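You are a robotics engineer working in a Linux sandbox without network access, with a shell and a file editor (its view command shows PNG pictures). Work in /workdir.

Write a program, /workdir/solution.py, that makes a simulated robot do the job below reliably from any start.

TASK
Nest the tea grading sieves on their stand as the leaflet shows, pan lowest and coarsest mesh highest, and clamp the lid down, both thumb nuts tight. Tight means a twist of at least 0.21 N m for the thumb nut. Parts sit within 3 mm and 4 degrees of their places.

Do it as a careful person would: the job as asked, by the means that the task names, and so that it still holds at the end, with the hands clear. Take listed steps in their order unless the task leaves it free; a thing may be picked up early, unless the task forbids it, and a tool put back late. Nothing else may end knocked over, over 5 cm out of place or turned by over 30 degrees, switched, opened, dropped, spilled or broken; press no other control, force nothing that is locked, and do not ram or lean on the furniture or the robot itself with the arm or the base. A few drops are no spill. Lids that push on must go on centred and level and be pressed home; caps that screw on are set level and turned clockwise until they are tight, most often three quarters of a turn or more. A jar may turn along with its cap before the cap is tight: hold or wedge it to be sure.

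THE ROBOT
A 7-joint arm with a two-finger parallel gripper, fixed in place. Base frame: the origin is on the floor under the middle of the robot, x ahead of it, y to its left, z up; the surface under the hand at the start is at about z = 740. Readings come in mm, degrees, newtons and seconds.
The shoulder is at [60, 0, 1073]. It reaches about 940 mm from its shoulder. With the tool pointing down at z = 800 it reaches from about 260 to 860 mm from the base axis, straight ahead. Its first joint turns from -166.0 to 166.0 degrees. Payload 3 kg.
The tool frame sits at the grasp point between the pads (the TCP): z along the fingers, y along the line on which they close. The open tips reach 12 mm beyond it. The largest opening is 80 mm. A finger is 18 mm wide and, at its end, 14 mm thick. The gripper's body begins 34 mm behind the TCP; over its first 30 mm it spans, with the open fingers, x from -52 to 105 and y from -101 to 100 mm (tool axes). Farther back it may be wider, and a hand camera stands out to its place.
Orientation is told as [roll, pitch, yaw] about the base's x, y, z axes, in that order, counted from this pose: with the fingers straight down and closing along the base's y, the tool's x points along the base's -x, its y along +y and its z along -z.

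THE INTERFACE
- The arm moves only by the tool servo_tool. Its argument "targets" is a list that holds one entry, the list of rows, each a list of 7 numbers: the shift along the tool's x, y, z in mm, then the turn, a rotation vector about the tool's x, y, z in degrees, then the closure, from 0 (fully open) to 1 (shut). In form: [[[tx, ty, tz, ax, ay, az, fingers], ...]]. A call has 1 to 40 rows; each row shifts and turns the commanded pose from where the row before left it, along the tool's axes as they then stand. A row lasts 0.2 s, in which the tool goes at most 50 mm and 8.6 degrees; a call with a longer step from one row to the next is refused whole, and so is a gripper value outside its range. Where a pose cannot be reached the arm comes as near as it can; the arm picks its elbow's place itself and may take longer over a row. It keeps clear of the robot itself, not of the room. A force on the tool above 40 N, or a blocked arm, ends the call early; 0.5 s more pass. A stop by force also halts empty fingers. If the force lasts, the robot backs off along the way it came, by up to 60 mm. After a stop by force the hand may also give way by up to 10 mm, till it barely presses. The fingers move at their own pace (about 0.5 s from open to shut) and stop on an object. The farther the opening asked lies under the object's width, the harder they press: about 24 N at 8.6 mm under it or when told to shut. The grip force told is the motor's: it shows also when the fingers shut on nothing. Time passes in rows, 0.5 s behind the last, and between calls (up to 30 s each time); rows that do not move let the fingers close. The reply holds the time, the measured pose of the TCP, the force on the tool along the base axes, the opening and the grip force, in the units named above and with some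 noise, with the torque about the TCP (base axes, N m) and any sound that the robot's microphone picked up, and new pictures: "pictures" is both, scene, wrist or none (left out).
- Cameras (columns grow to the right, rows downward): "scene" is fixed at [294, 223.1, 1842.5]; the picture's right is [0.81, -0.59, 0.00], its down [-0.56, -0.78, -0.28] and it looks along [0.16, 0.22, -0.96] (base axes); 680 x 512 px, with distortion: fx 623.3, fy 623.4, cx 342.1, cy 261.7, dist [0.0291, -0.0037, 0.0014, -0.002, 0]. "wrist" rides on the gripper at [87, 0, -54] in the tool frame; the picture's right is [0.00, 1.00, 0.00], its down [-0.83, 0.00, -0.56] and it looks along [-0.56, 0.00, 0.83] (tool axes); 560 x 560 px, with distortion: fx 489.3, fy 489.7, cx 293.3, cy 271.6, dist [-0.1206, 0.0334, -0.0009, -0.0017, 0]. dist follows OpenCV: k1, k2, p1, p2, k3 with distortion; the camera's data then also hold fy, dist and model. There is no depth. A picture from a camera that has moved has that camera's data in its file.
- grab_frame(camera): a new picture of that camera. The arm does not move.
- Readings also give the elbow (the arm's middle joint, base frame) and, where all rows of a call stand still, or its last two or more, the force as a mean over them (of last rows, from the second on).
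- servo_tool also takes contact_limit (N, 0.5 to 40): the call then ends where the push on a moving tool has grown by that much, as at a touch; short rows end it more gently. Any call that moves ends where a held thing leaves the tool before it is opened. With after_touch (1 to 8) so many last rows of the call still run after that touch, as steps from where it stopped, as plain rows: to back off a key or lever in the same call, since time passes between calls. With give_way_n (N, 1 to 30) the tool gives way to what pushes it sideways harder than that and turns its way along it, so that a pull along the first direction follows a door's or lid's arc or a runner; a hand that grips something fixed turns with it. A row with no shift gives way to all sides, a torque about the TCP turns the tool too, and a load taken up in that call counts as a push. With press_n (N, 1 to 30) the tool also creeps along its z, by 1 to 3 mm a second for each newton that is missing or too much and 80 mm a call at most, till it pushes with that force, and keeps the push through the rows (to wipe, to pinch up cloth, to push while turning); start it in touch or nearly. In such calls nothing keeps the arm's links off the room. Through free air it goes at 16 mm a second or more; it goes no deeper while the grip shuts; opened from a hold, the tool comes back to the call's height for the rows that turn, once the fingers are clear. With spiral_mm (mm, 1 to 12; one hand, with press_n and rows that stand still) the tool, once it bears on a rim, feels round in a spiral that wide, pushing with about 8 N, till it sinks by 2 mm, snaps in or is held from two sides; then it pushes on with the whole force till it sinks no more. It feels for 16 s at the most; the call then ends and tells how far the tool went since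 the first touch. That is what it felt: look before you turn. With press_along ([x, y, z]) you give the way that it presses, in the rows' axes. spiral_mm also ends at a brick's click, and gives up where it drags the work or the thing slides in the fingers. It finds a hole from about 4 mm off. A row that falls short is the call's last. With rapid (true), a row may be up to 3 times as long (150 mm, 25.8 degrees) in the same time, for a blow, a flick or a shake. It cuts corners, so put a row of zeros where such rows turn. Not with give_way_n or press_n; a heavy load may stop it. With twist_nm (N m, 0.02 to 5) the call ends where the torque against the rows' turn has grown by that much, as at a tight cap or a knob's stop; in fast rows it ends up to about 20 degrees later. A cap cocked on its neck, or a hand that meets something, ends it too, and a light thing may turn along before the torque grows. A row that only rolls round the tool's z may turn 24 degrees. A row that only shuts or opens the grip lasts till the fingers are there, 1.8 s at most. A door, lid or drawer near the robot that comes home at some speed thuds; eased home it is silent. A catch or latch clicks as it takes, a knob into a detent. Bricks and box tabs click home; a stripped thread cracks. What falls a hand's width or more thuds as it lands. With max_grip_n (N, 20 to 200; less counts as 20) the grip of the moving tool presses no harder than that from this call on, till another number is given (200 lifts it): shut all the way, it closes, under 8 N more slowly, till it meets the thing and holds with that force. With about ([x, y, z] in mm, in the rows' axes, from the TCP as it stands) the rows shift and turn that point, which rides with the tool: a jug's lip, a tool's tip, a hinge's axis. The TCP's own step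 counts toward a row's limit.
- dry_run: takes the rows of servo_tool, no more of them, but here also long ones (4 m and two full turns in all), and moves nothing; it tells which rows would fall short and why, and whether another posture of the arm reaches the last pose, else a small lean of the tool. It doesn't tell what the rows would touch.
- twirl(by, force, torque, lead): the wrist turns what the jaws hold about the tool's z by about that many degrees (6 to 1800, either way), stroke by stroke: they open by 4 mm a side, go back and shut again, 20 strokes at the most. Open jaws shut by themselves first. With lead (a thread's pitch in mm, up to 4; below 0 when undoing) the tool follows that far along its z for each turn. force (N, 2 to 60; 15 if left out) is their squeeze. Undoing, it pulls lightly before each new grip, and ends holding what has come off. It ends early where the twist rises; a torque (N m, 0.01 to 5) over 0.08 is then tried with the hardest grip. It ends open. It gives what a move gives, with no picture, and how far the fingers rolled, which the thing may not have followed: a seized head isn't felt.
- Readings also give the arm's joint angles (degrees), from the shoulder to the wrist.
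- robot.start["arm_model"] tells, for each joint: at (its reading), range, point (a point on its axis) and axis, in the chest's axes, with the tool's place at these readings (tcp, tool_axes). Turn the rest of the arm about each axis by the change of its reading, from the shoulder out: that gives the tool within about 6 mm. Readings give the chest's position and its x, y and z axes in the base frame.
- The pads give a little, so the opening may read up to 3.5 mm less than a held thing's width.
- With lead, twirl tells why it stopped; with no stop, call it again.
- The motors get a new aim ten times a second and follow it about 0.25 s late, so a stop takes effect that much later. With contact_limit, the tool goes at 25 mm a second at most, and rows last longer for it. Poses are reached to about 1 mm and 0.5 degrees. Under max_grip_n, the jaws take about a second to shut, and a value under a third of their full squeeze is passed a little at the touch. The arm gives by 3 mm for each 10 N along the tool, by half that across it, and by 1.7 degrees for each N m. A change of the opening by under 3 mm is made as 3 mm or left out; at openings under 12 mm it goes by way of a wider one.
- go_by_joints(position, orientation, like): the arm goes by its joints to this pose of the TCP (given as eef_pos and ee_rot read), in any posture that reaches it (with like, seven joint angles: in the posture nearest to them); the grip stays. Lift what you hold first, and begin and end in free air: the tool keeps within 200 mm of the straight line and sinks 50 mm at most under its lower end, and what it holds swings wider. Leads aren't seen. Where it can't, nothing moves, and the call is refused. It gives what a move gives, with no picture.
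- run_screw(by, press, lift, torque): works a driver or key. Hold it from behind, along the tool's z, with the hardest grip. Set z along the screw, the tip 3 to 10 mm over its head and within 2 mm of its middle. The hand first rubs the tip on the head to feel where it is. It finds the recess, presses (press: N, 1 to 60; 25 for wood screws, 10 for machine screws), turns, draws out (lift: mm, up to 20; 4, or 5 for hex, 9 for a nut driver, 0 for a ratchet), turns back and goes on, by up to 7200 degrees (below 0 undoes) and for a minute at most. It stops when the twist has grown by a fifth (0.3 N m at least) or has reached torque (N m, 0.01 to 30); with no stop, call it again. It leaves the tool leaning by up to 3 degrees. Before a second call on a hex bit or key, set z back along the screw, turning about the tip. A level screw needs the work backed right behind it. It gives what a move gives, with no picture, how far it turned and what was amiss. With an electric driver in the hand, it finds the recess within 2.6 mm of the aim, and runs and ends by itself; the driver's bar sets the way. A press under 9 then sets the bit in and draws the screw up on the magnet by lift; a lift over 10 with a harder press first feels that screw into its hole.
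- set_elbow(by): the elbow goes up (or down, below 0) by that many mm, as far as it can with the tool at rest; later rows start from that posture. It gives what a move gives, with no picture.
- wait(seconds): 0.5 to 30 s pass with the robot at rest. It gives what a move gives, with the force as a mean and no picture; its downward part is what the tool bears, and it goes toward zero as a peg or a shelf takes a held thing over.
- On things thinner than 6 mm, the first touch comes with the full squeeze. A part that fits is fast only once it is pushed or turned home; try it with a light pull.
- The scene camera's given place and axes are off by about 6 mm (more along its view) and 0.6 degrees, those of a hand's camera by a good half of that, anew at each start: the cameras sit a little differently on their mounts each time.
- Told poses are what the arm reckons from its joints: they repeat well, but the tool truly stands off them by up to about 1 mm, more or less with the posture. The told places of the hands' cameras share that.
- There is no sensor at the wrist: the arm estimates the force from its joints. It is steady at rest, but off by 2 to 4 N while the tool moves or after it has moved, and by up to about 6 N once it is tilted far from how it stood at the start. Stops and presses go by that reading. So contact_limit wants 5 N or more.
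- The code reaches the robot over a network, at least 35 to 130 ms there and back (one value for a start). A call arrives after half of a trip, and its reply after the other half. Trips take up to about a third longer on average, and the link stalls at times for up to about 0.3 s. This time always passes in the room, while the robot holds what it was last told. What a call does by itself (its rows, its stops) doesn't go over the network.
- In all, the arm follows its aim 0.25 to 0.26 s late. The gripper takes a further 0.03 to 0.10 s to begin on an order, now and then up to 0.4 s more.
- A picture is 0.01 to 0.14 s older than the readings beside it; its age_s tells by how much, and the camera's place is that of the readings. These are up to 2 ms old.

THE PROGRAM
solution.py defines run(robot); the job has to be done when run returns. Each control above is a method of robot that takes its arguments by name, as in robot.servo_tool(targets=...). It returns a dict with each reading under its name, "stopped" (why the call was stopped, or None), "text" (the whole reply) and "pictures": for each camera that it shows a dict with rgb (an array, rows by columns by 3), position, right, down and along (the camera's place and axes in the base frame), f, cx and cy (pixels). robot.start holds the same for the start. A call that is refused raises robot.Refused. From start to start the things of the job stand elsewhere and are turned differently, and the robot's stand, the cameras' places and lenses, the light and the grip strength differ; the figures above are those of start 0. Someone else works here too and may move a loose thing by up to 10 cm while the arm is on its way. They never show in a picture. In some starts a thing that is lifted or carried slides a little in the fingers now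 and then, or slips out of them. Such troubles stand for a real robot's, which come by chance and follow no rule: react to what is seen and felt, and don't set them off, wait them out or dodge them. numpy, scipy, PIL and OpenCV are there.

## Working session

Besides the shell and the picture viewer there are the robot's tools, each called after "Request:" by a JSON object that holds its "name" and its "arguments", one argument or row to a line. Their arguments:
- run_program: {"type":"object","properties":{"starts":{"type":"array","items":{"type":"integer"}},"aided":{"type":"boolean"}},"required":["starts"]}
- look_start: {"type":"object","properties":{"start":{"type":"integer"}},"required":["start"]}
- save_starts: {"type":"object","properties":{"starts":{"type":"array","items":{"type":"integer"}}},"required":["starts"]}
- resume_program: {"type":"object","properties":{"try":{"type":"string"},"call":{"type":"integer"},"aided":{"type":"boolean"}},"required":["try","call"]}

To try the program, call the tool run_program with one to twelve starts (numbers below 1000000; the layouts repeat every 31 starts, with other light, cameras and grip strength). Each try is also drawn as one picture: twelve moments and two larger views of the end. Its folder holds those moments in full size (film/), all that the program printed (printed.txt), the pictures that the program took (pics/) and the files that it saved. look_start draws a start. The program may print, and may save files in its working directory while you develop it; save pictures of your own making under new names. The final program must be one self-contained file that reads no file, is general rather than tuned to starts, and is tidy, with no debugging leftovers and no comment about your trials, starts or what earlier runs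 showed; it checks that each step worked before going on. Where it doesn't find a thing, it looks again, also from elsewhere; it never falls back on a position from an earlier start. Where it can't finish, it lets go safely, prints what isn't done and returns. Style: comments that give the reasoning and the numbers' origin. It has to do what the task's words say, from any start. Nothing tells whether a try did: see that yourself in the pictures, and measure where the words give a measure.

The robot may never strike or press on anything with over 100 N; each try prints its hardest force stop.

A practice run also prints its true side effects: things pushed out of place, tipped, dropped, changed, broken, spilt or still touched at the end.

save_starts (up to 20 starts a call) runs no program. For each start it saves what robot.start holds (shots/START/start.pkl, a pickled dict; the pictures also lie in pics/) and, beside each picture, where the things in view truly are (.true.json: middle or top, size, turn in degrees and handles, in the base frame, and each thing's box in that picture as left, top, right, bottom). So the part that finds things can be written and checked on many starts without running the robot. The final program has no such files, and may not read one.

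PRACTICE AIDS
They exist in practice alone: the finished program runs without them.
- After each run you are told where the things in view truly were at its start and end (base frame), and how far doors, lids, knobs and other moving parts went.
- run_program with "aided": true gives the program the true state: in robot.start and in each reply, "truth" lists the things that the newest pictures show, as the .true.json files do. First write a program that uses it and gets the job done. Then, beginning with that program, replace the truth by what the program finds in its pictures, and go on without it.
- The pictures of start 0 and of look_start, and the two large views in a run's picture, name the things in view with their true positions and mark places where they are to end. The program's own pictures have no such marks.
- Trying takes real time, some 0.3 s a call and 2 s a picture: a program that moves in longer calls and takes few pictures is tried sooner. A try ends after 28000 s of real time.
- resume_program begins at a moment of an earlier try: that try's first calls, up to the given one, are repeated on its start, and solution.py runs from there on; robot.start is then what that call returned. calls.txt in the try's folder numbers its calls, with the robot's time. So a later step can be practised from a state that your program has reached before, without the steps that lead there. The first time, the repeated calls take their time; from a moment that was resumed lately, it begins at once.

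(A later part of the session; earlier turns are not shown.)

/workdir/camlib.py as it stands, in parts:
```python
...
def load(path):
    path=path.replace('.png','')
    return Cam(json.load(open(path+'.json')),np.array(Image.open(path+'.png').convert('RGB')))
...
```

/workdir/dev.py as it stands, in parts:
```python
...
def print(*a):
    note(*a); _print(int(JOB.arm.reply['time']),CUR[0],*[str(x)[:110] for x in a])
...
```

Request:
{"name": "run_program", "arguments": {
  "starts": [87,89,62,63,64,65,66,67,68,69,70,71],
  "aided": true
}}

```text
start 87: the program ran to its end; ended at 856 s after 354 calls; force stops 0; side effects: none; picture: runs/020_start87/film.png
truly, at the start (base frame, mm): sieve stand middle [535.0, 480.0, 849.0], turned -41.0 degrees; brass pan middle [833.0, 194.0, 756.0], turned -35.0 degrees; blue sieve middle [393.0, 600.0, 756.0], turned -51.0 degrees; green sieve middle [591.0, 271.0, 756.0], turned -44.0 degrees; yellow sieve middle [240.0, 795.0, 756.0], turned 171.0 degrees; orange sieve middle [718.0, 337.0, 756.0], turned -61.0 degrees; red sieve middle [277.0, 492.0, 756.0], turned -58.0 degrees; sieve lid middle [171.0, 615.0, 753.0], turned 76.0 degrees; clamp bar middle [414.0, 355.0, 758.0], turned -30.0 degrees; thumb nut middle [443.0, 212.0, 748.0], turned -38.0 degrees; thumb nut middle [771.0, 102.0, 748.0], turned 8.0 degrees; bar rest middle [414.0, 355.0, 746.0], turned -30.0 degrees
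truly, at the end (base frame, mm): sieve stand middle [535.0, 479.0, 849.0], turned -41.0 degrees; brass pan middle [535.0, 479.0, 772.0], turned -6.0 degrees; blue sieve middle [534.0, 480.0, 796.0], turned -67.0 degrees; green sieve middle [535.0, 479.0, 820.0], turned -27.0 degrees; yellow sieve middle [535.0, 479.0, 844.0], turned 141.0 degrees; orange sieve middle [534.0, 480.0, 868.0], turned -44.0 degrees; red sieve middle [533.0, 479.0, 892.0], turned -79.0 degrees; sieve lid middle [534.0, 480.0, 913.0], turned 40.0 degrees; clamp bar middle [533.0, 479.0, 933.0], turned -41.0 degrees; thumb nut middle [595.0, 427.0, 946.0], turned -42.0 degrees; thumb nut middle [474.0, 531.0, 946.0], turned 43.0 degrees; leaflet middle [755.0, 593.0, 873.0], turned -47.0 degrees; bar rest middle [414.0, 355.0, 746.0], turned -30.0 degrees
401 nut spiral
855 nut The sieves are nested and both nuts are tight.

start 89: the program ran to its end; ended at 885 s after 368 calls; force stops 0; side effects: none; picture: runs/020_start89/film.png
truly, at the start (base frame, mm): sieve stand middle [510.0, 572.0, 849.0], turned -46.0 degrees; brass pan middle [847.0, 399.0, 756.0], turned 82.0 degrees; blue sieve middle [392.0, 733.0, 756.0], turned -39.0 degrees; green sieve middle [575.0, 350.0, 756.0], turned -154.0 degrees; yellow sieve middle [269.0, 840.0, 756.0], turned -16.0 degrees; orange sieve middle [666.0, 460.0, 756.0], turned -38.0 degrees; red sieve middle [294.0, 638.0, 756.0], turned -61.0 degrees; sieve lid middle [167.0, 729.0, 753.0], turned -36.0 degrees; clamp bar middle [403.0, 471.0, 758.0], turned -67.0 degrees; thumb nut middle [469.0, 255.0, 748.0], turned -147.0 degrees; thumb nut middle [627.0, 172.0, 748.0], turned -35.0 degrees; bar rest middle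 [403.0, 471.0, 746.0], turned -67.0 degrees
truly, at the end (base frame, mm): sieve stand middle [510.0, 572.0, 849.0], turned -46.0 degrees; brass pan middle [510.0, 573.0, 772.0], turned 111.0 degrees; blue sieve middle [511.0, 573.0, 796.0], turned -55.0 degrees; green sieve middle [511.0, 574.0, 820.0], turned -139.0 degrees; yellow sieve middle [511.0, 574.0, 844.0], turned -41.0 degrees; orange sieve middle [511.0, 573.0, 868.0], turned -24.0 degrees; red sieve middle [511.0, 573.0, 892.0], turned -54.0 degrees; sieve lid middle [511.0, 573.0, 913.0], turned -66.0 degrees; clamp bar middle [511.0, 573.0, 933.0], turned -46.0 degrees; thumb nut middle [566.0, 515.0, 946.0], turned -146.0 degrees; thumb nut middle [454.0, 629.0, 946.0], turned -7.0 degrees; leaflet middle [716.0, 711.0, 873.0], turned -57.0 degrees; bar rest middle [403.0, 471.0, 746.0], turned -67.0 degrees
267 red sieve Trouble: stopped in row 13: the held thing left the tool; the commanded pose is now the measured one
423 nut spiral
469 nut spiral
885 nut The sieves are nested and both nuts are tight.

start 62: the program ran to its end; ended at 1133 s after 402 calls; force stops 0; side effects: none; picture: runs/020_start62/film.png
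truly, at the start (base frame, mm): sieve stand middle [555.0, 557.0, 849.0], turned -55.0 degrees; brass pan middle [698.0, 124.0, 756.0], turned -1.0 degrees; blue sieve middle [430.0, 699.0, 756.0], turned -45.0 degrees; green sieve middle [605.0, 341.0, 756.0], turned 38.0 degrees; yellow sieve middle [351.0, 815.0, 756.0], turned -129.0 degrees; orange sieve middle [706.0, 424.0, 756.0], turned -42.0 degrees; red sieve middle [262.0, 567.0, 756.0], turned 159.0 degrees; sieve lid middle [130.0, 684.0, 753.0], turned -35.0 degrees; clamp bar middle [432.0, 460.0, 758.0], turned -41.0 degrees; thumb nut middle [640.0, 219.0, 748.0], turned -59.0 degrees; thumb nut middle [503.0, 258.0, 748.0], turned 97.0 degrees; bar rest middle [432.0, 460.0, 746.0], turned -41.0 degrees
truly, at the end (base frame, mm): sieve stand middle [555.0, 557.0, 849.0], turned -55.0 degrees; brass pan middle [555.0, 558.0, 772.0], turned 29.0 degrees; blue sieve middle [555.0, 557.0, 796.0], turned -56.0 degrees; green sieve middle [555.0, 557.0, 820.0], turned 48.0 degrees; yellow sieve middle [555.0, 556.0, 844.0], turned -157.0 degrees; orange sieve middle [554.0, 557.0, 868.0], turned -32.0 degrees; red sieve middle [555.0, 557.0, 892.0], turned 133.0 degrees; sieve lid middle [555.0, 557.0, 913.0], turned -71.0 degrees; clamp bar middle [555.0, 556.0, 933.0], turned -55.0 degrees; thumb nut middle [600.0, 491.0, 946.0], turned 96.0 degrees; bar rest middle [432.0, 460.0, 746.0], turned -41.0 degrees; leaflet middle [806.0, 633.0, 873.0], turned -37.0 degrees
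397 nut spiral
1126 nut Trouble: a nut does not come tight
1127 nut Trouble: the arm fell short of a pose
1127 nut Trouble: the arm fell short of a pose
1128 nut Trouble: the arm fell short of a pose
1129 nut Trouble: the arm fell short of a pose
1130 nut Trouble: the arm fell short of a pose
1131 nut Trouble: the arm fell short of a pose
1131 nut Trouble: the arm fell short of a pose
1132 nut The hand could not withdraw: the arm fell short of a pose
1132 nut Not done: check the right nut

start 63: the program ran to its end; ended at 837 s after 343 calls; force stops 0; side effects: none; picture: runs/020_start63/film.png
truly, at the start (base frame, mm): sieve stand middle [687.0, 39.0, 849.0], turned -88.0 degrees; brass pan middle [882.0, -224.0, 756.0], turned -106.0 degrees; blue sieve middle [747.0, 276.0, 756.0], turned -110.0 degrees; green sieve middle [571.0, -153.0, 756.0], turned -88.0 degrees; yellow sieve middle [728.0, 501.0, 756.0], turned 173.0 degrees; orange sieve middle [737.0, -187.0, 756.0], turned -72.0 degrees; red sieve middle [580.0, 236.0, 756.0], turned -90.0 degrees; sieve lid middle [578.0, 378.0, 753.0], turned -160.0 degrees; clamp bar middle [545.0, 54.0, 758.0], turned -98.0 degrees; thumb nut middle [521.0, -388.0, 748.0], turned 171.0 degrees; thumb nut middle [564.0, -276.0, 748.0], turned 27.0 degrees; bar rest middle [545.0, 54.0, 746.0], turned -98.0 degrees
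truly, at the end (base frame, mm): sieve stand middle [687.0, 38.0, 849.0], turned -88.0 degrees; brass pan middle [688.0, 39.0, 772.0], turned -89.0 degrees; blue sieve middle [687.0, 39.0, 796.0], turned -129.0 degrees; green sieve middle [687.0, 39.0, 820.0], turned -64.0 degrees; yellow sieve middle [688.0, 38.0, 844.0], turned 139.0 degrees; orange sieve middle [688.0, 39.0, 868.0], turned -55.0 degrees; red sieve middle [688.0, 38.0, 892.0], turned -112.0 degrees; sieve lid middle [688.0, 38.0, 913.0], turned 167.0 degrees; clamp bar middle [688.0, 39.0, 933.0], turned -88.0 degrees; thumb nut middle [685.0, 118.0, 946.0], turned -148.0 degrees; thumb nut middle [690.0, -41.0, 946.0], turned 56.0 degrees; bar rest middle [545.0, 54.0, 746.0], turned -98.0 degrees; leaflet middle [956.0, 116.0, 873.0], turned -86.0 degrees
406 nut spiral
836 nut The sieves are nested and both nuts are tight.

start 64: the program ran to its end; ended at 865 s after 347 calls; force stops 0; side effects: none; picture: runs/020_start64/film.png
truly, at the start (base frame, mm): sieve stand middle [571.0, -452.0, 849.0], turned -126.0 degrees; brass pan middle [421.0, -663.0, 756.0], turned 50.0 degrees; blue sieve middle [765.0, -376.0, 756.0], turned 132.0 degrees; green sieve middle [413.0, -230.0, 756.0], turned -25.0 degrees; yellow sieve middle [775.0, -143.0, 756.0], turned 63.0 degrees; orange sieve middle [210.0, -606.0, 756.0], turned 86.0 degrees; red sieve middle [660.0, -248.0, 756.0], turned -132.0 degrees; sieve lid middle [592.0, -62.0, 753.0], turned -101.0 degrees; clamp bar middle [480.0, -352.0, 758.0], turned -138.0 degrees; thumb nut middle [362.0, -389.0, 748.0], turned 169.0 degrees; thumb nut middle [383.0, -461.0, 748.0], turned 44.0 degrees; bar rest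 middle [480.0, -352.0, 746.0], turned -138.0 degrees
truly, at the end (base frame, mm): sieve stand middle [571.0, -452.0, 849.0], turned -126.0 degrees; brass pan middle [571.0, -451.0, 772.0], turned 70.0 degrees; blue sieve middle [572.0, -451.0, 796.0], turned 116.0 degrees; green sieve middle [572.0, -451.0, 820.0], turned -35.0 degrees; yellow sieve middle [572.0, -450.0, 844.0], turned 33.0 degrees; orange sieve middle [572.0, -451.0, 868.0], turned 119.0 degrees; red sieve middle [572.0, -451.0, 892.0], turned -152.0 degrees; sieve lid middle [571.0, -451.0, 913.0], turned -137.0 degrees; clamp bar middle [571.0, -451.0, 933.0], turned -126.0 degrees; thumb nut middle [618.0, -387.0, 946.0], turned 174.0 degrees; thumb nut middle [524.0, -516.0, 946.0], turned 43.0 degrees; bar rest middle [480.0, -352.0, 746.0], turned -138.0 degrees; leaflet middle [783.0, -628.0, 873.0], turned -138.0 degrees
78 pan Trouble: the pan has moved
864 nut The sieves are nested and both nuts are tight.

start 65: the program ran to its end; ended at 879 s after 337 calls; force stops 0; side effects: none; picture: runs/020_start65/film.png
truly, at the start (base frame, mm): sieve stand middle [454.0, 538.0, 849.0], turned -49.0 degrees; brass pan middle [772.0, 370.0, 756.0], turned -59.0 degrees; blue sieve middle [340.0, 700.0, 756.0], turned -42.0 degrees; green sieve middle [343.0, 300.0, 756.0], turned -160.0 degrees; yellow sieve middle [155.0, 801.0, 756.0], turned -86.0 degrees; orange sieve middle [578.0, 358.0, 756.0], turned -34.0 degrees; red sieve middle [263.0, 603.0, 756.0], turned -45.0 degrees; sieve lid middle [108.0, 633.0, 753.0], turned 147.0 degrees; clamp bar middle [384.0, 441.0, 758.0], turned -52.0 degrees; thumb nut middle [676.0, 275.0, 748.0], turned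 43.0 degrees; thumb nut middle [531.0, 228.0, 748.0], turned 104.0 degrees
truly, at the end (base frame, mm): sieve stand middle [454.0, 539.0, 849.0], turned -49.0 degrees; brass pan middle [454.0, 540.0, 772.0], turned -33.0 degrees; blue sieve middle [454.0, 539.0, 796.0], turned -30.0 degrees; green sieve middle [454.0, 539.0, 820.0], turned -159.0 degrees; yellow sieve middle [455.0, 539.0, 844.0], turned -115.0 degrees; orange sieve middle [455.0, 539.0, 868.0], turned -19.0 degrees; red sieve middle [455.0, 540.0, 892.0], turned -64.0 degrees; sieve lid middle [455.0, 540.0, 913.0], turned 113.0 degrees; clamp bar middle [455.0, 540.0, 933.0], turned -49.0 degrees; thumb nut middle [401.0, 599.0, 946.0], turned 69.0 degrees; thumb nut middle [507.0, 479.0, 946.0], turned 114.0 degrees; bar rest middle [384.0, 441.0, 746.0], turned -52.0 degrees; leaflet middle [577.0, 785.0, 873.0], turned -36.0 degrees
184 yellow sieve Trouble: the yellow sieve has moved
458 nut spiral
879 nut The sieves are nested and both nuts are tight.

start 66: the program ran to its end; ended at 877 s after 371 calls; force stops 0; side effects: none; picture: runs/020_start66/film.png
truly, at the start (base frame, mm): sieve stand middle [566.0, -424.0, 849.0], turned -135.0 degrees; brass pan middle [343.0, -644.0, 756.0], turned 79.0 degrees; blue sieve middle [755.0, -313.0, 756.0], turned -129.0 degrees; green sieve middle [281.0, -477.0, 756.0], turned 61.0 degrees; yellow sieve middle [841.0, -135.0, 756.0], turned 66.0 degrees; orange sieve middle [491.0, -591.0, 756.0], turned -135.0 degrees; red sieve middle [597.0, -177.0, 756.0], turned -147.0 degrees; sieve lid middle [677.0, -1.0, 753.0], turned 148.0 degrees; clamp bar middle [459.0, -335.0, 758.0], turned -144.0 degrees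; thumb nut middle [153.0, -492.0, 748.0], turned 142.0 degrees; thumb nut middle [360.0, -288.0, 748.0], turned -144.0 degrees
truly, at the end (base frame, mm): sieve stand middle [565.0, -424.0, 849.0], turned -135.0 degrees; brass pan middle [566.0, -424.0, 772.0], turned 108.0 degrees; blue sieve middle [567.0, -424.0, 796.0], turned -144.0 degrees; green sieve middle [566.0, -424.0, 820.0], turned 83.0 degrees; yellow sieve middle [566.0, -424.0, 844.0], turned 37.0 degrees; orange sieve middle [567.0, -424.0, 868.0], turned -121.0 degrees; red sieve middle [566.0, -424.0, 892.0], turned -167.0 degrees; sieve lid middle [566.0, -424.0, 913.0], turned 108.0 degrees; clamp bar middle [566.0, -425.0, 933.0], turned -135.0 degrees; thumb nut middle [622.0, -367.0, 946.0], turned 171.0 degrees; thumb nut middle [509.0, -481.0, 946.0], turned -166.0 degrees; leaflet middle [724.0, -631.0, 873.0], turned -130.0 degrees; bar rest middle [459.0, -335.0, 746.0], turned -144.0 degrees
155 green sieve Trouble: the green sieve sits askew in the hand
186 green sieve Trouble: stopped in row 6: the held thing left the tool; the commanded pose is now the measured one
876 nut The sieves are nested and both nuts are tight.

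start 67: the program ran to its end; ended at 870 s after 349 calls; force stops 0; side effects: none; picture: runs/020_start67/film.png
truly, at the start (base frame, mm): sieve stand middle [717.0, -16.0, 849.0], turned -104.0 degrees; brass pan middle [866.0, -329.0, 756.0], turned 80.0 degrees; blue sieve middle [709.0, 217.0, 756.0], turned -93.0 degrees; green sieve middle [461.0, -230.0, 756.0], turned 164.0 degrees; yellow sieve middle [749.0, 394.0, 756.0], turned 64.0 degrees; orange sieve middle [594.0, -444.0, 756.0], turned 95.0 degrees; red sieve middle [531.0, 199.0, 756.0], turned -129.0 degrees; sieve lid middle [525.0, 373.0, 753.0], turned -74.0 degrees; clamp bar middle [579.0, -17.0, 758.0], turned -98.0 degrees; thumb nut middle [469.0, -34.0, 748.0], turned -28.0 degrees; thumb nut middle [648.0, -344.0, 748.0], turned -21.0 degrees
truly, at the end (base frame, mm): sieve stand middle [716.0, -16.0, 849.0], turned -104.0 degrees; brass pan middle [716.0, -15.0, 772.0], turned 101.0 degrees; blue sieve middle [716.0, -15.0, 796.0], turned -121.0 degrees; green sieve middle [717.0, -15.0, 820.0], turned -175.0 degrees; yellow sieve middle [716.0, -16.0, 844.0], turned 26.0 degrees; orange sieve middle [717.0, -15.0, 868.0], turned 131.0 degrees; red sieve middle [716.0, -15.0, 892.0], turned -157.0 degrees; sieve lid middle [716.0, -16.0, 913.0], turned -112.0 degrees; clamp bar middle [717.0, -16.0, 933.0], turned 76.0 degrees; thumb nut middle [697.0, -94.0, 946.0], turned -41.0 degrees; thumb nut middle [735.0, 62.0, 946.0], turned 7.0 degrees; bar rest middle [579.0, -17.0, 746.0], turned -98.0 degrees; leaflet middle [980.0, 14.0, 873.0], turned -93.0 degrees
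870 nut The sieves are nested and both nuts are tight.

start 68: the program ran to its end; ended at 985 s after 392 calls; force stops 0; side effects: none; picture: runs/020_start68/film.png
truly, at the start (base frame, mm): sieve stand middle [588.0, 52.0, 849.0], turned -87.0 degrees; brass pan middle [763.0, -316.0, 756.0], turned 77.0 degrees; blue sieve middle [640.0, 280.0, 756.0], turned 11.0 degrees; green sieve middle [296.0, -79.0, 756.0], turned 18.0 degrees; yellow sieve middle [814.0, 428.0, 756.0], turned -61.0 degrees; orange sieve middle [580.0, -158.0, 756.0], turned -101.0 degrees; red sieve middle [435.0, 262.0, 756.0], turned 179.0 degrees; sieve lid middle [519.0, 481.0, 753.0], turned -77.0 degrees; clamp bar middle [471.0, 83.0, 758.0], turned -94.0 degrees; thumb nut middle [523.0, -285.0, 748.0], turned -69.0 degrees; thumb nut middle [447.0, -115.0, 748.0], turned -155.0 degrees; bar rest middle [471.0, 83.0, 746.0], turned -94.0 degrees; leaflet middle [860.0, 109.0, 873.0], turned -93.0 degrees
truly, at the end (base frame, mm): sieve stand middle [587.0, 51.0, 849.0], turned -87.0 degrees; brass pan middle [587.0, 52.0, 772.0], turned 110.0 degrees; blue sieve middle [587.0, 52.0, 796.0], turned -10.0 degrees; green sieve middle [587.0, 51.0, 820.0], turned 150.0 degrees; yellow sieve middle [587.0, 51.0, 844.0], turned -79.0 degrees; orange sieve middle [587.0, 52.0, 868.0], turned -78.0 degrees; red sieve middle [587.0, 51.0, 892.0], turned 159.0 degrees; sieve lid middle [587.0, 51.0, 913.0], turned -120.0 degrees; clamp bar middle [586.0, 52.0, 933.0], turned -87.0 degrees; thumb nut middle [583.0, 131.0, 946.0], turned -20.0 degrees; thumb nut middle [592.0, -29.0, 946.0], turned -173.0 degrees; bar rest middle [471.0, 83.0, 746.0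], turned -94.0 degrees; leaflet middle [860.0, 109.0, 873.0], turned -93.0 degrees
196 yellow sieve Trouble: stopped in row 4: the held thing left the tool; the commanded pose is now the measured one
291 red sieve Trouble: the red sieve has moved
433 nut Trouble: stopped in row 16: the held thing left the tool; the commanded pose is now the measured one
484 nut spiral
528 nut spiral
984 nut The sieves are nested and both nuts are tight.

start 69: the program ran to its end; ended at 829 s after 344 calls; force stops 0; side effects: none; picture: runs/020_start69/film.png
truly, at the start (base frame, mm): sieve stand middle [571.0, -360.0, 849.0], turned -146.0 degrees; brass pan middle [214.0, -662.0, 756.0], turned -73.0 degrees; blue sieve middle [735.0, -238.0, 756.0], turned -141.0 degrees; green sieve middle [243.0, -434.0, 756.0], turned -75.0 degrees; yellow sieve middle [880.0, -122.0, 756.0], turned 34.0 degrees; orange sieve middle [443.0, -514.0, 756.0], turned -148.0 degrees; red sieve middle [588.0, -109.0, 756.0], turned -149.0 degrees; sieve lid middle [684.0, 77.0, 753.0], turned 138.0 degrees; clamp bar middle [458.0, -229.0, 758.0], turned -115.0 degrees; thumb nut middle [387.0, -361.0, 748.0], turned 168.0 degrees; thumb nut middle [301.0, -580.0, 748.0], turned -34.0 degrees; bar rest middle [458.0, -229.0, 746.0], turned -115.0 degrees
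truly, at the end (base frame, mm): sieve stand middle [571.0, -360.0, 849.0], turned -146.0 degrees; brass pan middle [571.0, -360.0, 772.0], turned -42.0 degrees; blue sieve middle [571.0, -361.0, 796.0], turned -156.0 degrees; green sieve middle [571.0, -360.0, 820.0], turned -55.0 degrees; yellow sieve middle [572.0, -360.0, 844.0], turned -6.0 degrees; orange sieve middle [571.0, -360.0, 868.0], turned -143.0 degrees; red sieve middle [570.0, -360.0, 892.0], turned -169.0 degrees; sieve lid middle [571.0, -360.0, 913.0], turned 97.0 degrees; clamp bar middle [571.0, -359.0, 933.0], turned 34.0 degrees; thumb nut middle [504.0, -405.0, 946.0], turned 159.0 degrees; thumb nut middle [637.0, -315.0, 946.0], turned -17.0 degrees; leaflet middle [682.0, -573.0, 873.0], turned -138.0 degrees; bar rest middle [458.0, -229.0, 746.0], turned -115.0 degrees
828 nut The sieves are nested and both nuts are tight.

start 70: the program ran to its end; ended at 983 s after 418 calls; force stops 0; side effects: none; picture: runs/020_start70/film.png
truly, at the start (base frame, mm): sieve stand middle [576.0, 459.0, 849.0], turned -45.0 degrees; brass pan middle [711.0, 100.0, 756.0], turned 111.0 degrees; blue sieve middle [494.0, 649.0, 756.0], turned -48.0 degrees; green sieve middle [676.0, 277.0, 756.0], turned -46.0 degrees; yellow sieve middle [301.0, 687.0, 756.0], turned 161.0 degrees; orange sieve middle [774.0, 397.0, 756.0], turned -37.0 degrees; red sieve middle [381.0, 562.0, 756.0], turned -48.0 degrees; sieve lid middle [206.0, 496.0, 753.0], turned -150.0 degrees; clamp bar middle [486.0, 336.0, 758.0], turned -57.0 degrees; thumb nut middle [528.0, 193.0, 748.0], turned -14.0 degrees; thumb nut middle [838.0, 200.0, 748.0], turned -76.0 degrees; bar rest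 middle [486.0, 336.0, 746.0], turned -57.0 degrees
truly, at the end (base frame, mm): sieve stand middle [576.0, 459.0, 849.0], turned -45.0 degrees; brass pan middle [575.0, 459.0, 772.0], turned 146.0 degrees; blue sieve middle [575.0, 459.0, 796.0], turned -62.0 degrees; green sieve middle [576.0, 460.0, 820.0], turned -31.0 degrees; yellow sieve middle [575.0, 460.0, 844.0], turned 132.0 degrees; orange sieve middle [575.0, 460.0, 868.0], turned -9.0 degrees; red sieve middle [576.0, 459.0, 892.0], turned -67.0 degrees; sieve lid middle [576.0, 460.0, 913.0], turned -179.0 degrees; clamp bar middle [575.0, 459.0, 933.0], turned -45.0 degrees; thumb nut middle [632.0, 402.0, 946.0], turned -14.0 degrees; thumb nut middle [519.0, 515.0, 946.0], turned -57.0 degrees; bar rest middle [486.0, 336.0, 746.0], turned -57.0 degrees; leaflet middle [807.0, 654.0, 873.0], turned -53.0 degrees
165 green sieve Trouble: stopped in row 4: the held thing left the tool; the commanded pose is now the measured one
271 orange sieve Trouble: stopped in row 6: the held thing left the tool; the commanded pose is now the measured one
300 orange sieve Trouble: stopped in row 4: the held thing left the tool; the commanded pose is now the measured one
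500 nut spiral
524 nut Trouble: the nut could only be had with a leaning hand, and needs a new grip
983 nut The sieves are nested and both nuts are tight.

start 71: the program ran to its end; ended at 912 s after 378 calls; force stops 0; side effects: none; picture: runs/020_start71/film.png
truly, at the start (base frame, mm): sieve stand middle [659.0, 113.0, 849.0], turned -90.0 degrees; brass pan middle [701.0, -235.0, 756.0], turned -90.0 degrees; blue sieve middle [698.0, 290.0, 756.0], turned -90.0 degrees; green sieve middle [497.0, -97.0, 756.0], turned -64.0 degrees; yellow sieve middle [788.0, 448.0, 756.0], turned -136.0 degrees; orange sieve middle [699.0, -81.0, 756.0], turned -85.0 degrees; red sieve middle [572.0, 315.0, 756.0], turned -94.0 degrees; sieve lid middle [436.0, 393.0, 753.0], turned 176.0 degrees; clamp bar middle [528.0, 103.0, 758.0], turned -101.0 degrees; thumb nut middle [575.0, -258.0, 748.0], turned 31.0 degrees; thumb nut middle [769.0, -352.0, 748.0], turned -101.0 degrees; bar rest middle [528.0, 103.0, 746.0], turned -101.0 degrees
truly, at the end (base frame, mm): sieve stand middle [659.0, 113.0, 849.0], turned -90.0 degrees; brass pan middle [659.0, 113.0, 772.0], turned -65.0 degrees; blue sieve middle [660.0, 113.0, 796.0], turned -101.0 degrees; green sieve middle [660.0, 114.0, 820.0], turned -44.0 degrees; yellow sieve middle [660.0, 114.0, 844.0], turned -161.0 degrees; orange sieve middle [660.0, 114.0, 868.0], turned -70.0 degrees; red sieve middle [660.0, 113.0, 892.0], turned -115.0 degrees; sieve lid middle [660.0, 113.0, 913.0], turned 140.0 degrees; clamp bar middle [660.0, 114.0, 933.0], turned -91.0 degrees; thumb nut middle [658.0, 33.0, 946.0], turned 59.0 degrees; thumb nut middle [659.0, 193.0, 946.0],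 turned -58.0 degrees; leaflet middle [870.0, -37.0, 873.0], turned -90.0 degrees; bar rest middle [528.0, 103.0, 746.0], turned -101.0 degrees
437 nut Trouble: the nut could only be had with a leaning hand, and needs a new grip
499 nut spiral
911 nut The sieves are nested and both nuts are tight.
```

```bash
cd /workdir && grep -v ' pic ' runs/020_start62/detail.txt | awk '$1>380' | cut -c1-260
```

```text
  382.9   in_hand nut 0.75 change [ 0.1 -0.5  0.5] 0.6deg w 29.4 ERR [0.6 0.7 0.7] truetilt 0
  382.9 picked nut room 39 lean 0 roll -45
  388.7   in_hand nut 0.73 change [-0.  -0.3 -0. ] 0.0deg w 29.4 ERR [-0.   0.1  0.9] truetilt 1
  393.6   feel -33.5 True z 974.8
  397.6   STOP time: 397.6 | eef_pos: [600.6, 492.1, 960.7] | ee_rot: [-0.1, -0.7, 85.1] | wrist_force: [0.2, -1.0, 1.1] | mean force: [0.71, -0.61, 4.87] | moment: [0.21, 0.07, 0.27] | width: 29.4 | finger_force: 21.7 | joint angles: [37.9, 38.7, 5.9, 78.5, -
  398.8 released at [600.6 492.1 960.7]
  400.1   locate nut True 0.81 [601.1 492.4 945.4] tilt 1.0 in stand [  0.2 -80.4 205.4] ERR [ 0.1  0.5 -0.1] truetilt 0
  405.3   observe ['nut [639.6 220.4 740. ] 0 ERR [-0.4  1.4  0.5] truetilt 0']
  405.3 found nut [639.6 220.4 740. ]
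  413.3   locate nut True 0.87 [639.8 219.9 740. ] tilt 0.0 in stand [-124.3 -325.8   -0. ] ERR [-0.2  0.9  0.5] truetilt 0
  415.2   locate nut True 0.87 [640.1 220.1 740. ] tilt 0.0 in stand [-123.9 -325.8   -0. ] ERR [0.1 1.1 0.5] truetilt 0
  419.1   feel -24.0 False z 755.5
  422.1   in_hand nut 0.76 change [ 0.  -0.7  1.1] 0.6deg w 31.1 ERR [0.4 0.5 0.9] truetilt 0
  422.1 picked nut room 50 lean 0 roll -45
  432.1   in_hand nut 0.75 change [ 0.1 -0.4 -0.2] 0.1deg w 31.1 ERR [ 0.1 -0.1  0.5] truetilt 0
  437.9   feel -33.5 True z 960.9
  439.0 released at [508.3 624.8 960.9]
  440.4   locate nut True 0.88 [509.1 623.  945.4] tilt 1.0 in stand [ -0.3  79.4 205.4] ERR [ 0.1  0.2 -0.1] truetilt 0
  447.6   feel -30.0 False z 961.2
  448.6   locate nut True 0.80 [601.  492.4 945.3] tilt 0.3 in stand [  0.1 -80.3 205.3] ERR [ 0.   0.4 -0.2] truetilt 0
  498.0   twirl 720 False [600.6 491.3 957.9] tilt 0.1 [720.0, 6, [-0.08, -0.09, 0.04], [-1.7, 0.51, -0.18], None]
  498.9   locate nut True 0.78 [601.1 492.2 943. ] tilt 0.4 in stand [  0.1 -80.5 203. ] ERR [0.1 0.3 0.5] truetilt 0
  553.3   twirl 720 False [600.6 491.5 956.7] tilt 0.9 [720.0, 6, [0.09, 0.08, -0.02], [0.04, -0.94, -1.58], None]
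  554.3   locate nut True 0.73 [601.  492.5 940.5] tilt 0.3 in stand [  0.2 -80.3 200.5] ERR [ 0.   0.5 -0. ] truetilt 0
  606.8   twirl 720 False [600.6 491.9 954.1] tilt 0.9 [720.0, 6, [0.24, -0.14, -0.04], [0.04, -1.67, 0.37], None]
  607.8   locate nut True 0.74 [601.1 492.4 937.7] tilt 0.2 in stand [  0.2 -80.4 197.7] ERR [0.2 0.4 0.2] truetilt 0
  621.4   twirl 720 True [600.9 492.8 953.8] tilt 0.1 [2.0, 2, [-0.05, 0.04, -0.02], [1.21, -0.66, 1.21], 'the twist at the wrist rose to the torque asked for']
  622.3   locate nut True 0.76 [601.  492.4 937.7] tilt 0.2 in stand [  0.1 -80.3 197.7] ERR [0.  0.4 0.2] truetilt 0
  630.9   feel -30.0 False z 961.0
  631.9   locate nut True 0.86 [509.4 623.2 945.7] tilt 0.6 in stand [  0.   79.4 205.7] ERR [0.4 0.2 0.2] truetilt 0
  686.2   twirl 720 False [508.7 622.  960.2] tilt 0.6 [720.0, 6, [-0.01, -0.01, 0.02], [1.33, -0.3, 0.43], None]
  687.2   locate nut True 0.81 [509.2 623.1 943. ] tilt 0.5 in stand [ -0.1  79.4 203. ] ERR [0.2 0.1 0.5] truetilt 0
  739.0   twirl 720 False [508.7 623.2 957.7] tilt 0.7 [720.0, 6, [0.14, -0.06, -0.13], [1.48, -1.81, 0.15], None]
  740.0   locate nut True 0.80 [509.1 623.2 940.3] tilt 0.3 in stand [ -0.2  79.5 200.3] ERR [ 0.1  0.2 -0.2] truetilt 0
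  794.5   twirl 720 False [508.7 622.6 953.9] tilt 0.4 [720.0, 6, [-0.02, 0.16, -0.01], [1.72, 0.54, 0.98], None]
  795.5   locate nut True 0.74 [509.  623.2 938. ] tilt 0.3 in stand [ -0.2  79.6 198. ] ERR [0.  0.3 0.5] truetilt 0
  807.8   twirl 720 True [508.5 624.4 953.6] tilt 0.2 [1.0, 2, [0.0, 0.03, -0.06], [-0.23, 0.67, -0.74], 'the twist at the wrist rose to the torque asked for']
  808.7   locate nut True 0.75 [508.9 623.3 937.9] tilt 0.2 in stand [ -0.3  79.7 197.9] ERR [-0.1  0.3  0.4] truetilt 0
  817.0   feel -30.0 False z 953.7
  818.0   locate nut True 0.77 [601.1 492.4 937.7] tilt 0.2 in stand [  0.3 -80.4 197.7] ERR [0.1 0.5 0.2] truetilt 0
  879.8   twirl 720 False [600.  490.8 955.4] tilt 0.1 [522.0, 8, [0.02, -0.15, 0.1], [-1.96, -0.33, 0.25], None]
  880.9   locate nut True 0.81 [600.6 492.3 937.9] tilt 0.4 in stand [ -0.2 -80.2 197.9] ERR [-0.4  1.2  0.4] truetilt 0
  916.9   twirl 720 False [600.  490.8 955.3] tilt 0.0 [2.0, 5, [0.18, 0.07, 0.1], None, 'the arm has no room for the strokes']
  918.1   locate nut True 0.82 [600.7 492.1 937.8] tilt 0.3 in stand [ -0.3 -80.4 197.8] ERR [-0.3  1.1  0.3] truetilt 0
  949.2   twirl 720 False [600.  490.7 955.3] tilt 0.1 [2.0, 5, [0.08, 0.42, 0.08], None, 'the arm has no room for the strokes']
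  950.3   locate nut True 0.84 [600.6 492.1 937.7] tilt 0.3 in stand [ -0.3 -80.3 197.7] ERR [-0.4  1.1  0.2] truetilt 0
  982.6   twirl 720 False [600.  490.7 955.2] tilt 0.1 [2.0, 5, [-0.09, 0.32, 0.03], None, 'the arm has no room for the strokes']
  983.8   locate nut True 0.85 [600.6 492.  937.7] tilt 0.3 in stand [ -0.4 -80.4 197.7] ERR [-0.4  1.   0.2] truetilt 0
 1019.8   twirl 720 False [600.  490.6 955.1] tilt 0.1 [2.0, 5, [0.07, 0.44, 0.01], None, 'the arm has no room for the strokes']
 1021.0   locate nut True 0.83 [600.7 492.  937.9] tilt 0.3 in stand [ -0.4 -80.5 197.9] ERR [-0.3  0.9  0.4] truetilt 0
 1053.5   twirl 720 False [600.  490.6 955.1] tilt 0.1 [2.0, 5, [0.13, 0.26, -0.08], None, 'the arm has no room for the strokes']
 1054.6   locate nut True 0.80 [600.6 492.  937.8] tilt 0.4 in stand [ -0.4 -80.4 197.8] ERR [-0.4  0.9  0.3] truetilt 0
 1088.8   twirl 720 False [600.  490.6 955. ] tilt 0.1 [2.0, 5, [0.07, 0.45, 0.02], None, 'the arm has no room for the strokes']
 1090.0   locate nut True 0.82 [600.7 492.  937.8] tilt 0.4 in stand [ -0.4 -80.5 197.8] ERR [0.7 0.9 0.3] truetilt 0
 1125.1   twirl 720 False [600.  490.6 954.9] tilt 0.1 [2.0, 5, [0.07, 0.42, 0.05], None, 'the arm has no room for the strokes']
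 1126.2   locate nut True 0.85 [600.7 491.9 937.8] tilt 0.3 in stand [ -0.4 -80.5 197.8] ERR [0.7 0.9 0.3] truetilt 0
 1126.2 Trouble: a nut does not come tight
 1127.2 Trouble: the arm fell short of a pose
 1127.9 Trouble: the arm fell short of a pose
 1128.7 Trouble: the arm fell short of a pose
 1129.5 Trouble: the arm fell short of a pose
 1130.2 Trouble: the arm fell short of a pose
 1131.0 Trouble: the arm fell short of a pose
 1131.8 Trouble: the arm fell short of a pose
 1132.5 The hand could not withdraw: the arm fell short of a pose
 1132.5 Not done: check the right nut
```

View /workdir/runs/020_start62/film.png

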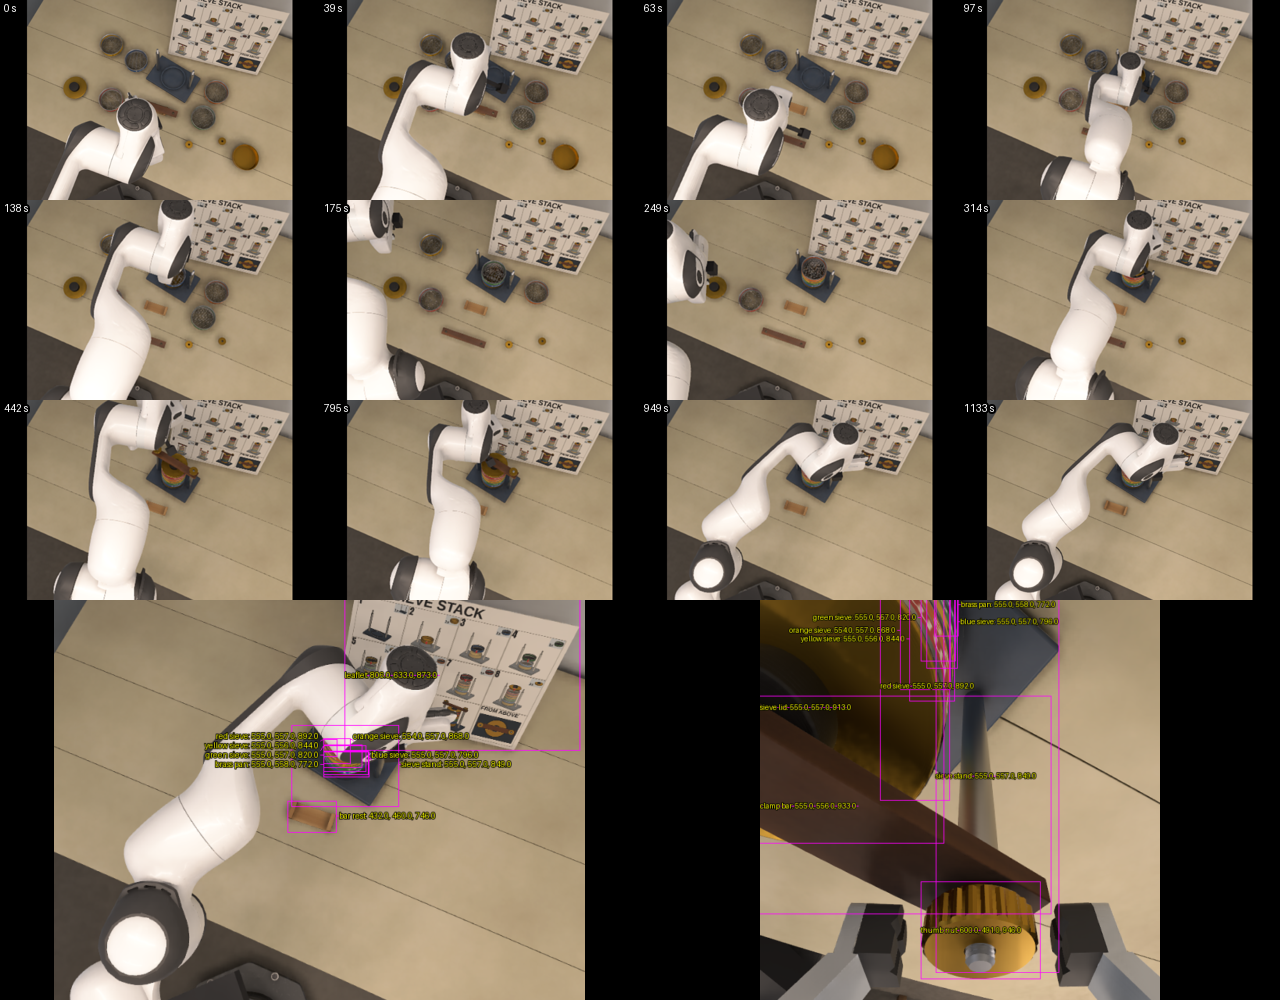

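```bash
cd /workdir && python - <<'EOF'
import json,numpy as np
L=json.load(open('runs/020_start62/log.json'))
for i,e in enumerate(L):
    if e['time']>440: print(i,e['time'],np.round(e['p'],1),e['q'],e['width'])
EOF
tail -60 runs/020_start62/calls.txt | head -40; grep -h twirl runs/020_*/detail.txt | awk '{print $2,$3,$4, $0}' | grep -o "twirl 720 [TF].*" | sed 's/\[ *[0-9][0-9][0-9]\.[^]]*\] tilt//' | cut -c1-40 | awk '{print $3,$5,$6}' | sort | uniq -c | sort -rn | head -60
```

```text
70 440.4 [ 507.3  624.8 1030.5] [48.1, 46.9, 11.4, 54.8, -8.0, 78.5, -43.4] 44.2
71 448.6 [600.4 492.5 961.4] [40.7, 39.0, 2.2, 77.6, -1.5, 63.4, -44.2] 44.2
72 498.9 [600.6 491.3 957.9] [31.2, 40.1, 15.2, 77.7, -10.9, 63.7, -38.5] 45.4
73 554.3 [600.6 491.5 956.7] [29.2, 40.6, 18.3, 77.7, -14.1, 63.9, -36.7] 45.4
74 607.8 [600.6 491.9 954.1] [27.4, 41.0, 20.2, 78.0, -13.7, 63.3, -38.0] 45.4
75 622.3 [600.9 492.8 953.8] [29.4, 41.0, 17.9, 77.5, -13.0, 63.6, -26.9] 45.4
76 631.9 [508.7 623.3 961.3] [53.1, 48.4, 1.9, 61.4, -1.7, 70.3, -44.1] 45.4
77 687.2 [508.7 622.  960.2] [44.6, 48.5, 15.6, 63.2, -12.4, 69.2, -39.3] 45.4
78 740.0 [508.7 623.2 957.7] [43.2, 50.6, 18.8, 60.3, -14.9, 71.9, -38.3] 45.4
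79 795.5 [508.7 622.6 953.9] [42.6, 50.5, 19.6, 61.4, -15.8, 70.9, -38.1] 45.4
80 808.7 [508.5 624.4 953.6] [43.3, 50.2, 18.4, 61.7, -14.8, 70.1, -30.5] 45.4
81 818.0 [600.8 492.2 954.1] [40.6, 39.5, 2.3, 77.9, -1.6, 62.7, -44.3] 45.4
82 880.9 [600.  490.8 955.4] [86.8, 76.5, -86.1, 73.8, 75.9, 90.1, 119.8] 44.2
83 918.1 [600.  490.8 955.3] [86.8, 78.5, -88.5, 73.7, 78.5, 91.8, 119.8] 44.2
84 950.3 [600.  490.7 955.2] [86.8, 79.1, -89.2, 73.7, 79.3, 92.3, 119.8] 44.2
85 983.8 [600.  490.7 955.2] [86.9, 79.2, -89.4, 73.7, 79.6, 92.4, 119.8] 44.2
86 1021.0 [600.  490.6 955.1] [86.9, 79.3, -89.4, 73.7, 79.6, 92.4, 119.8] 44.2
87 1054.6 [600.  490.6 955.1] [86.9, 79.3, -89.4, 73.8, 79.6, 92.4, 119.8] 44.2
88 1090.0 [600.  490.6 955. ] [86.9, 79.3, -89.4, 73.7, 79.6, 92.4, 119.8] 44.2
89 1126.2 [600.  490.6 954.9] [86.9, 79.3, -89.4, 73.7, 79.6, 92.4, 119.8] 44.2
343 879.8 s twirl
344 880.9 s servo_tool
345 881.0 s grab_frame
346 881.9 s servo_tool
347 882.6 s servo_tool
348 883.4 s servo_tool
349 884.2 s servo_tool
350 916.9 s twirl
351 918.1 s servo_tool
352 918.2 s grab_frame
353 919.0 s servo_tool
354 919.8 s servo_tool
355 920.6 s servo_tool
356 921.3 s servo_tool
357 949.2 s twirl
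358 950.3 s servo_tool
359 950.4 s grab_frame
360 951.3 s servo_tool
361 952.0 s servo_tool
362 952.8 s servo_tool
363 953.6 s servo_tool
364 982.6 s twirl
365 983.8 s servo_tool
366 983.8 s grab_frame
367 984.7 s servo_tool
368 985.5 s servo_tool
369 986.2 s servo_tool
370 987.0 s servo_tool
371 1019.8 s twirl
372 1021.0 s servo_tool
373 1021.0 s grab_frame
374 1021.9 s servo_tool
375 1022.6 s servo_tool
376 1023.4 s servo_tool
377 1024.2 s servo_tool
378 1053.5 s twirl
379 1054.6 s servo_tool
380 1054.7 s grab_frame
381 1055.6 s servo_tool
382 1056.3 s servo_tool
     74 False twirl 720
     35 True twirl 720
```

```bash
cd /workdir && for f in runs/01[47]_*/detail.txt runs/020_*/detail.txt; do echo -n "$(dirname $f | cut -c6-): "; grep twirl $f | sed -E 's/.*twirl (-?[0-9]+) (T|F)[a-z]+ .*tilt [0-9.]+ \[([-0-9.]+), ([0-9]+),.*/\2\3:\4/' | tr '\n' ' '; echo; done; grep -n "twirl" e*.py dbg*.py lib*.py | head -20
```

```text
014_start47: F720.0:6 F720.0:6 F720.0:6 T21.0:2 F720.0:6 F720.0:6 F720.0:6 T2.0:2 T22.0:2 
014_start48: 
014_start49: F720.0:6 F720.0:6 F720.0:6 T1.0:2 F720.0:6 F720.0:6 F720.0:6 T46.0:2 T116.0:4 
014_start50: F720.0:6 F720.0:6 F720.0:6 T22.0:2 F720.0:6 F720.0:6 F720.0:6 T21.0:2 T39.0:2 
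014_start51: F720.0:6 F720.0:6 T692.0:7 F720.0:6 F720.0:6 F720.0:6 T2.0:2 T2.0:2 
014_start52: F720.0:6 F720.0:6 F720.0:6 T45.0:2 F720.0:6 F720.0:6 F720.0:6 T11.0:2 T46.0:2 
017_start53: F720.0:6 F720.0:6 F720.0:6 T1.0:2 F720.0:6 F720.0:6 T692.0:7 T344.0:6 
017_start54: F720.0:6 F720.0:6 F720.0:6 T2.0:2 F720.0:6 F720.0:6 F720.0:6 T2.0:2 T11.0:2 
017_start55: F720.0:6 F720.0:5 F720.0:6 T11.0:2 F720.0:6 F720.0:5 F720.0:6 T11.0:2 T11.0:2 
017_start56: 
017_start57: F720.0:6 F720.0:6 F720.0:6 T11.0:2 F720.0:6 F720.0:6 F720.0:6 T21.0:2 T12.0:2 
017_start58: 
017_start59: F720.0:6 F720.0:6 F720.0:6 T2.0:2 F720.0:6 F720.0:6 F720.0:6 T1.0:2 T111.0:4 
017_start79: F720.0:6 F720.0:6 F720.0:6 T21.0:2 F720.0:6 F720.0:6 F720.0:6 T56.0:2 T200.0:6 
020_start62: F720.0:6 F720.0:6 F720.0:6 T2.0:2 F720.0:6 F720.0:6 F720.0:6 T1.0:2 F522.0:8 F2.0:5 F2.0:5 F2.0:5 F2.0:5 F2.0:5 F2.0:5 F2.0:5 
020_start63: F720.0:6 F720.0:6 F720.0:6 T2.0:2 F720.0:6 F720.0:6 T692.0:7 T1.0:2 
020_start64: F720.0:6 F720.0:6 F720.0:6 T11.0:2 F720.0:6 F720.0:6 F720.0:6 T46.0:2 T18.0:2 
020_start65: F720.0:6 F720.0:6 T692.0:7 F720.0:6 F720.0:6 F720.0:6 T510.0:6 T1.0:2 
020_start66: F720.0:6 F720.0:6 T710.0:7 F720.0:6 F720.0:6 T710.0:7 T1.0:2 
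020_start67: F720.0:6 F720.0:6 F720.0:6 T11.0:2 F720.0:6 F720.0:6 F720.0:6 T12.0:2 T206.0:5 
020_start68: F720.0:6 F720.0:6 F720.0:6 T11.0:2 F720.0:6 F720.0:6 F720.0:6 T2.0:2 T364.0:7 
020_start69: F720.0:6 F720.0:5 T686.0:6 F720.0:6 F720.0:6 F720.0:6 T2.0:2 T1.0:2 
020_start70: F720.0:6 F720.0:6 F720.0:6 T21.0:2 F720.0:6 F720.0:6 F720.0:6 T46.0:2 T22.0:2 
020_start71: F720.0:6 F720.0:6 F720.0:6 T11.0:2 F720.0:6 F720.0:6 F720.0:6 T1.0:2 T11.0:2 
020_start87: F720.0:6 F720.0:6 F720.0:6 T11.0:2 F720.0:6 F720.0:6 F720.0:6 T21.0:2 T11.0:2 
020_start89: F720.0:6 F720.0:6 F720.0:6 T45.0:2 F720.0:6 F720.0:6 T692.0:7 T164.0:4 
e6.py:18:        r=a.take(robot.twirl(by=720,force=25,torque=0.3,lead=1.25)); print(r['text']); truth(a,'thumb nut','wrist')
e7.py:5:    r=a.take(robot.twirl(by=720,force=25,torque=0.35,lead=1.25)); short(r); print(list(r.keys())); truth(a,'thumb nut','wrist')
e7.py:6:    r=a.take(robot.twirl(by=90,force=25,torque=0.35,lead=1.25)); short(r); truth(a,'thumb nut','wrist')
```

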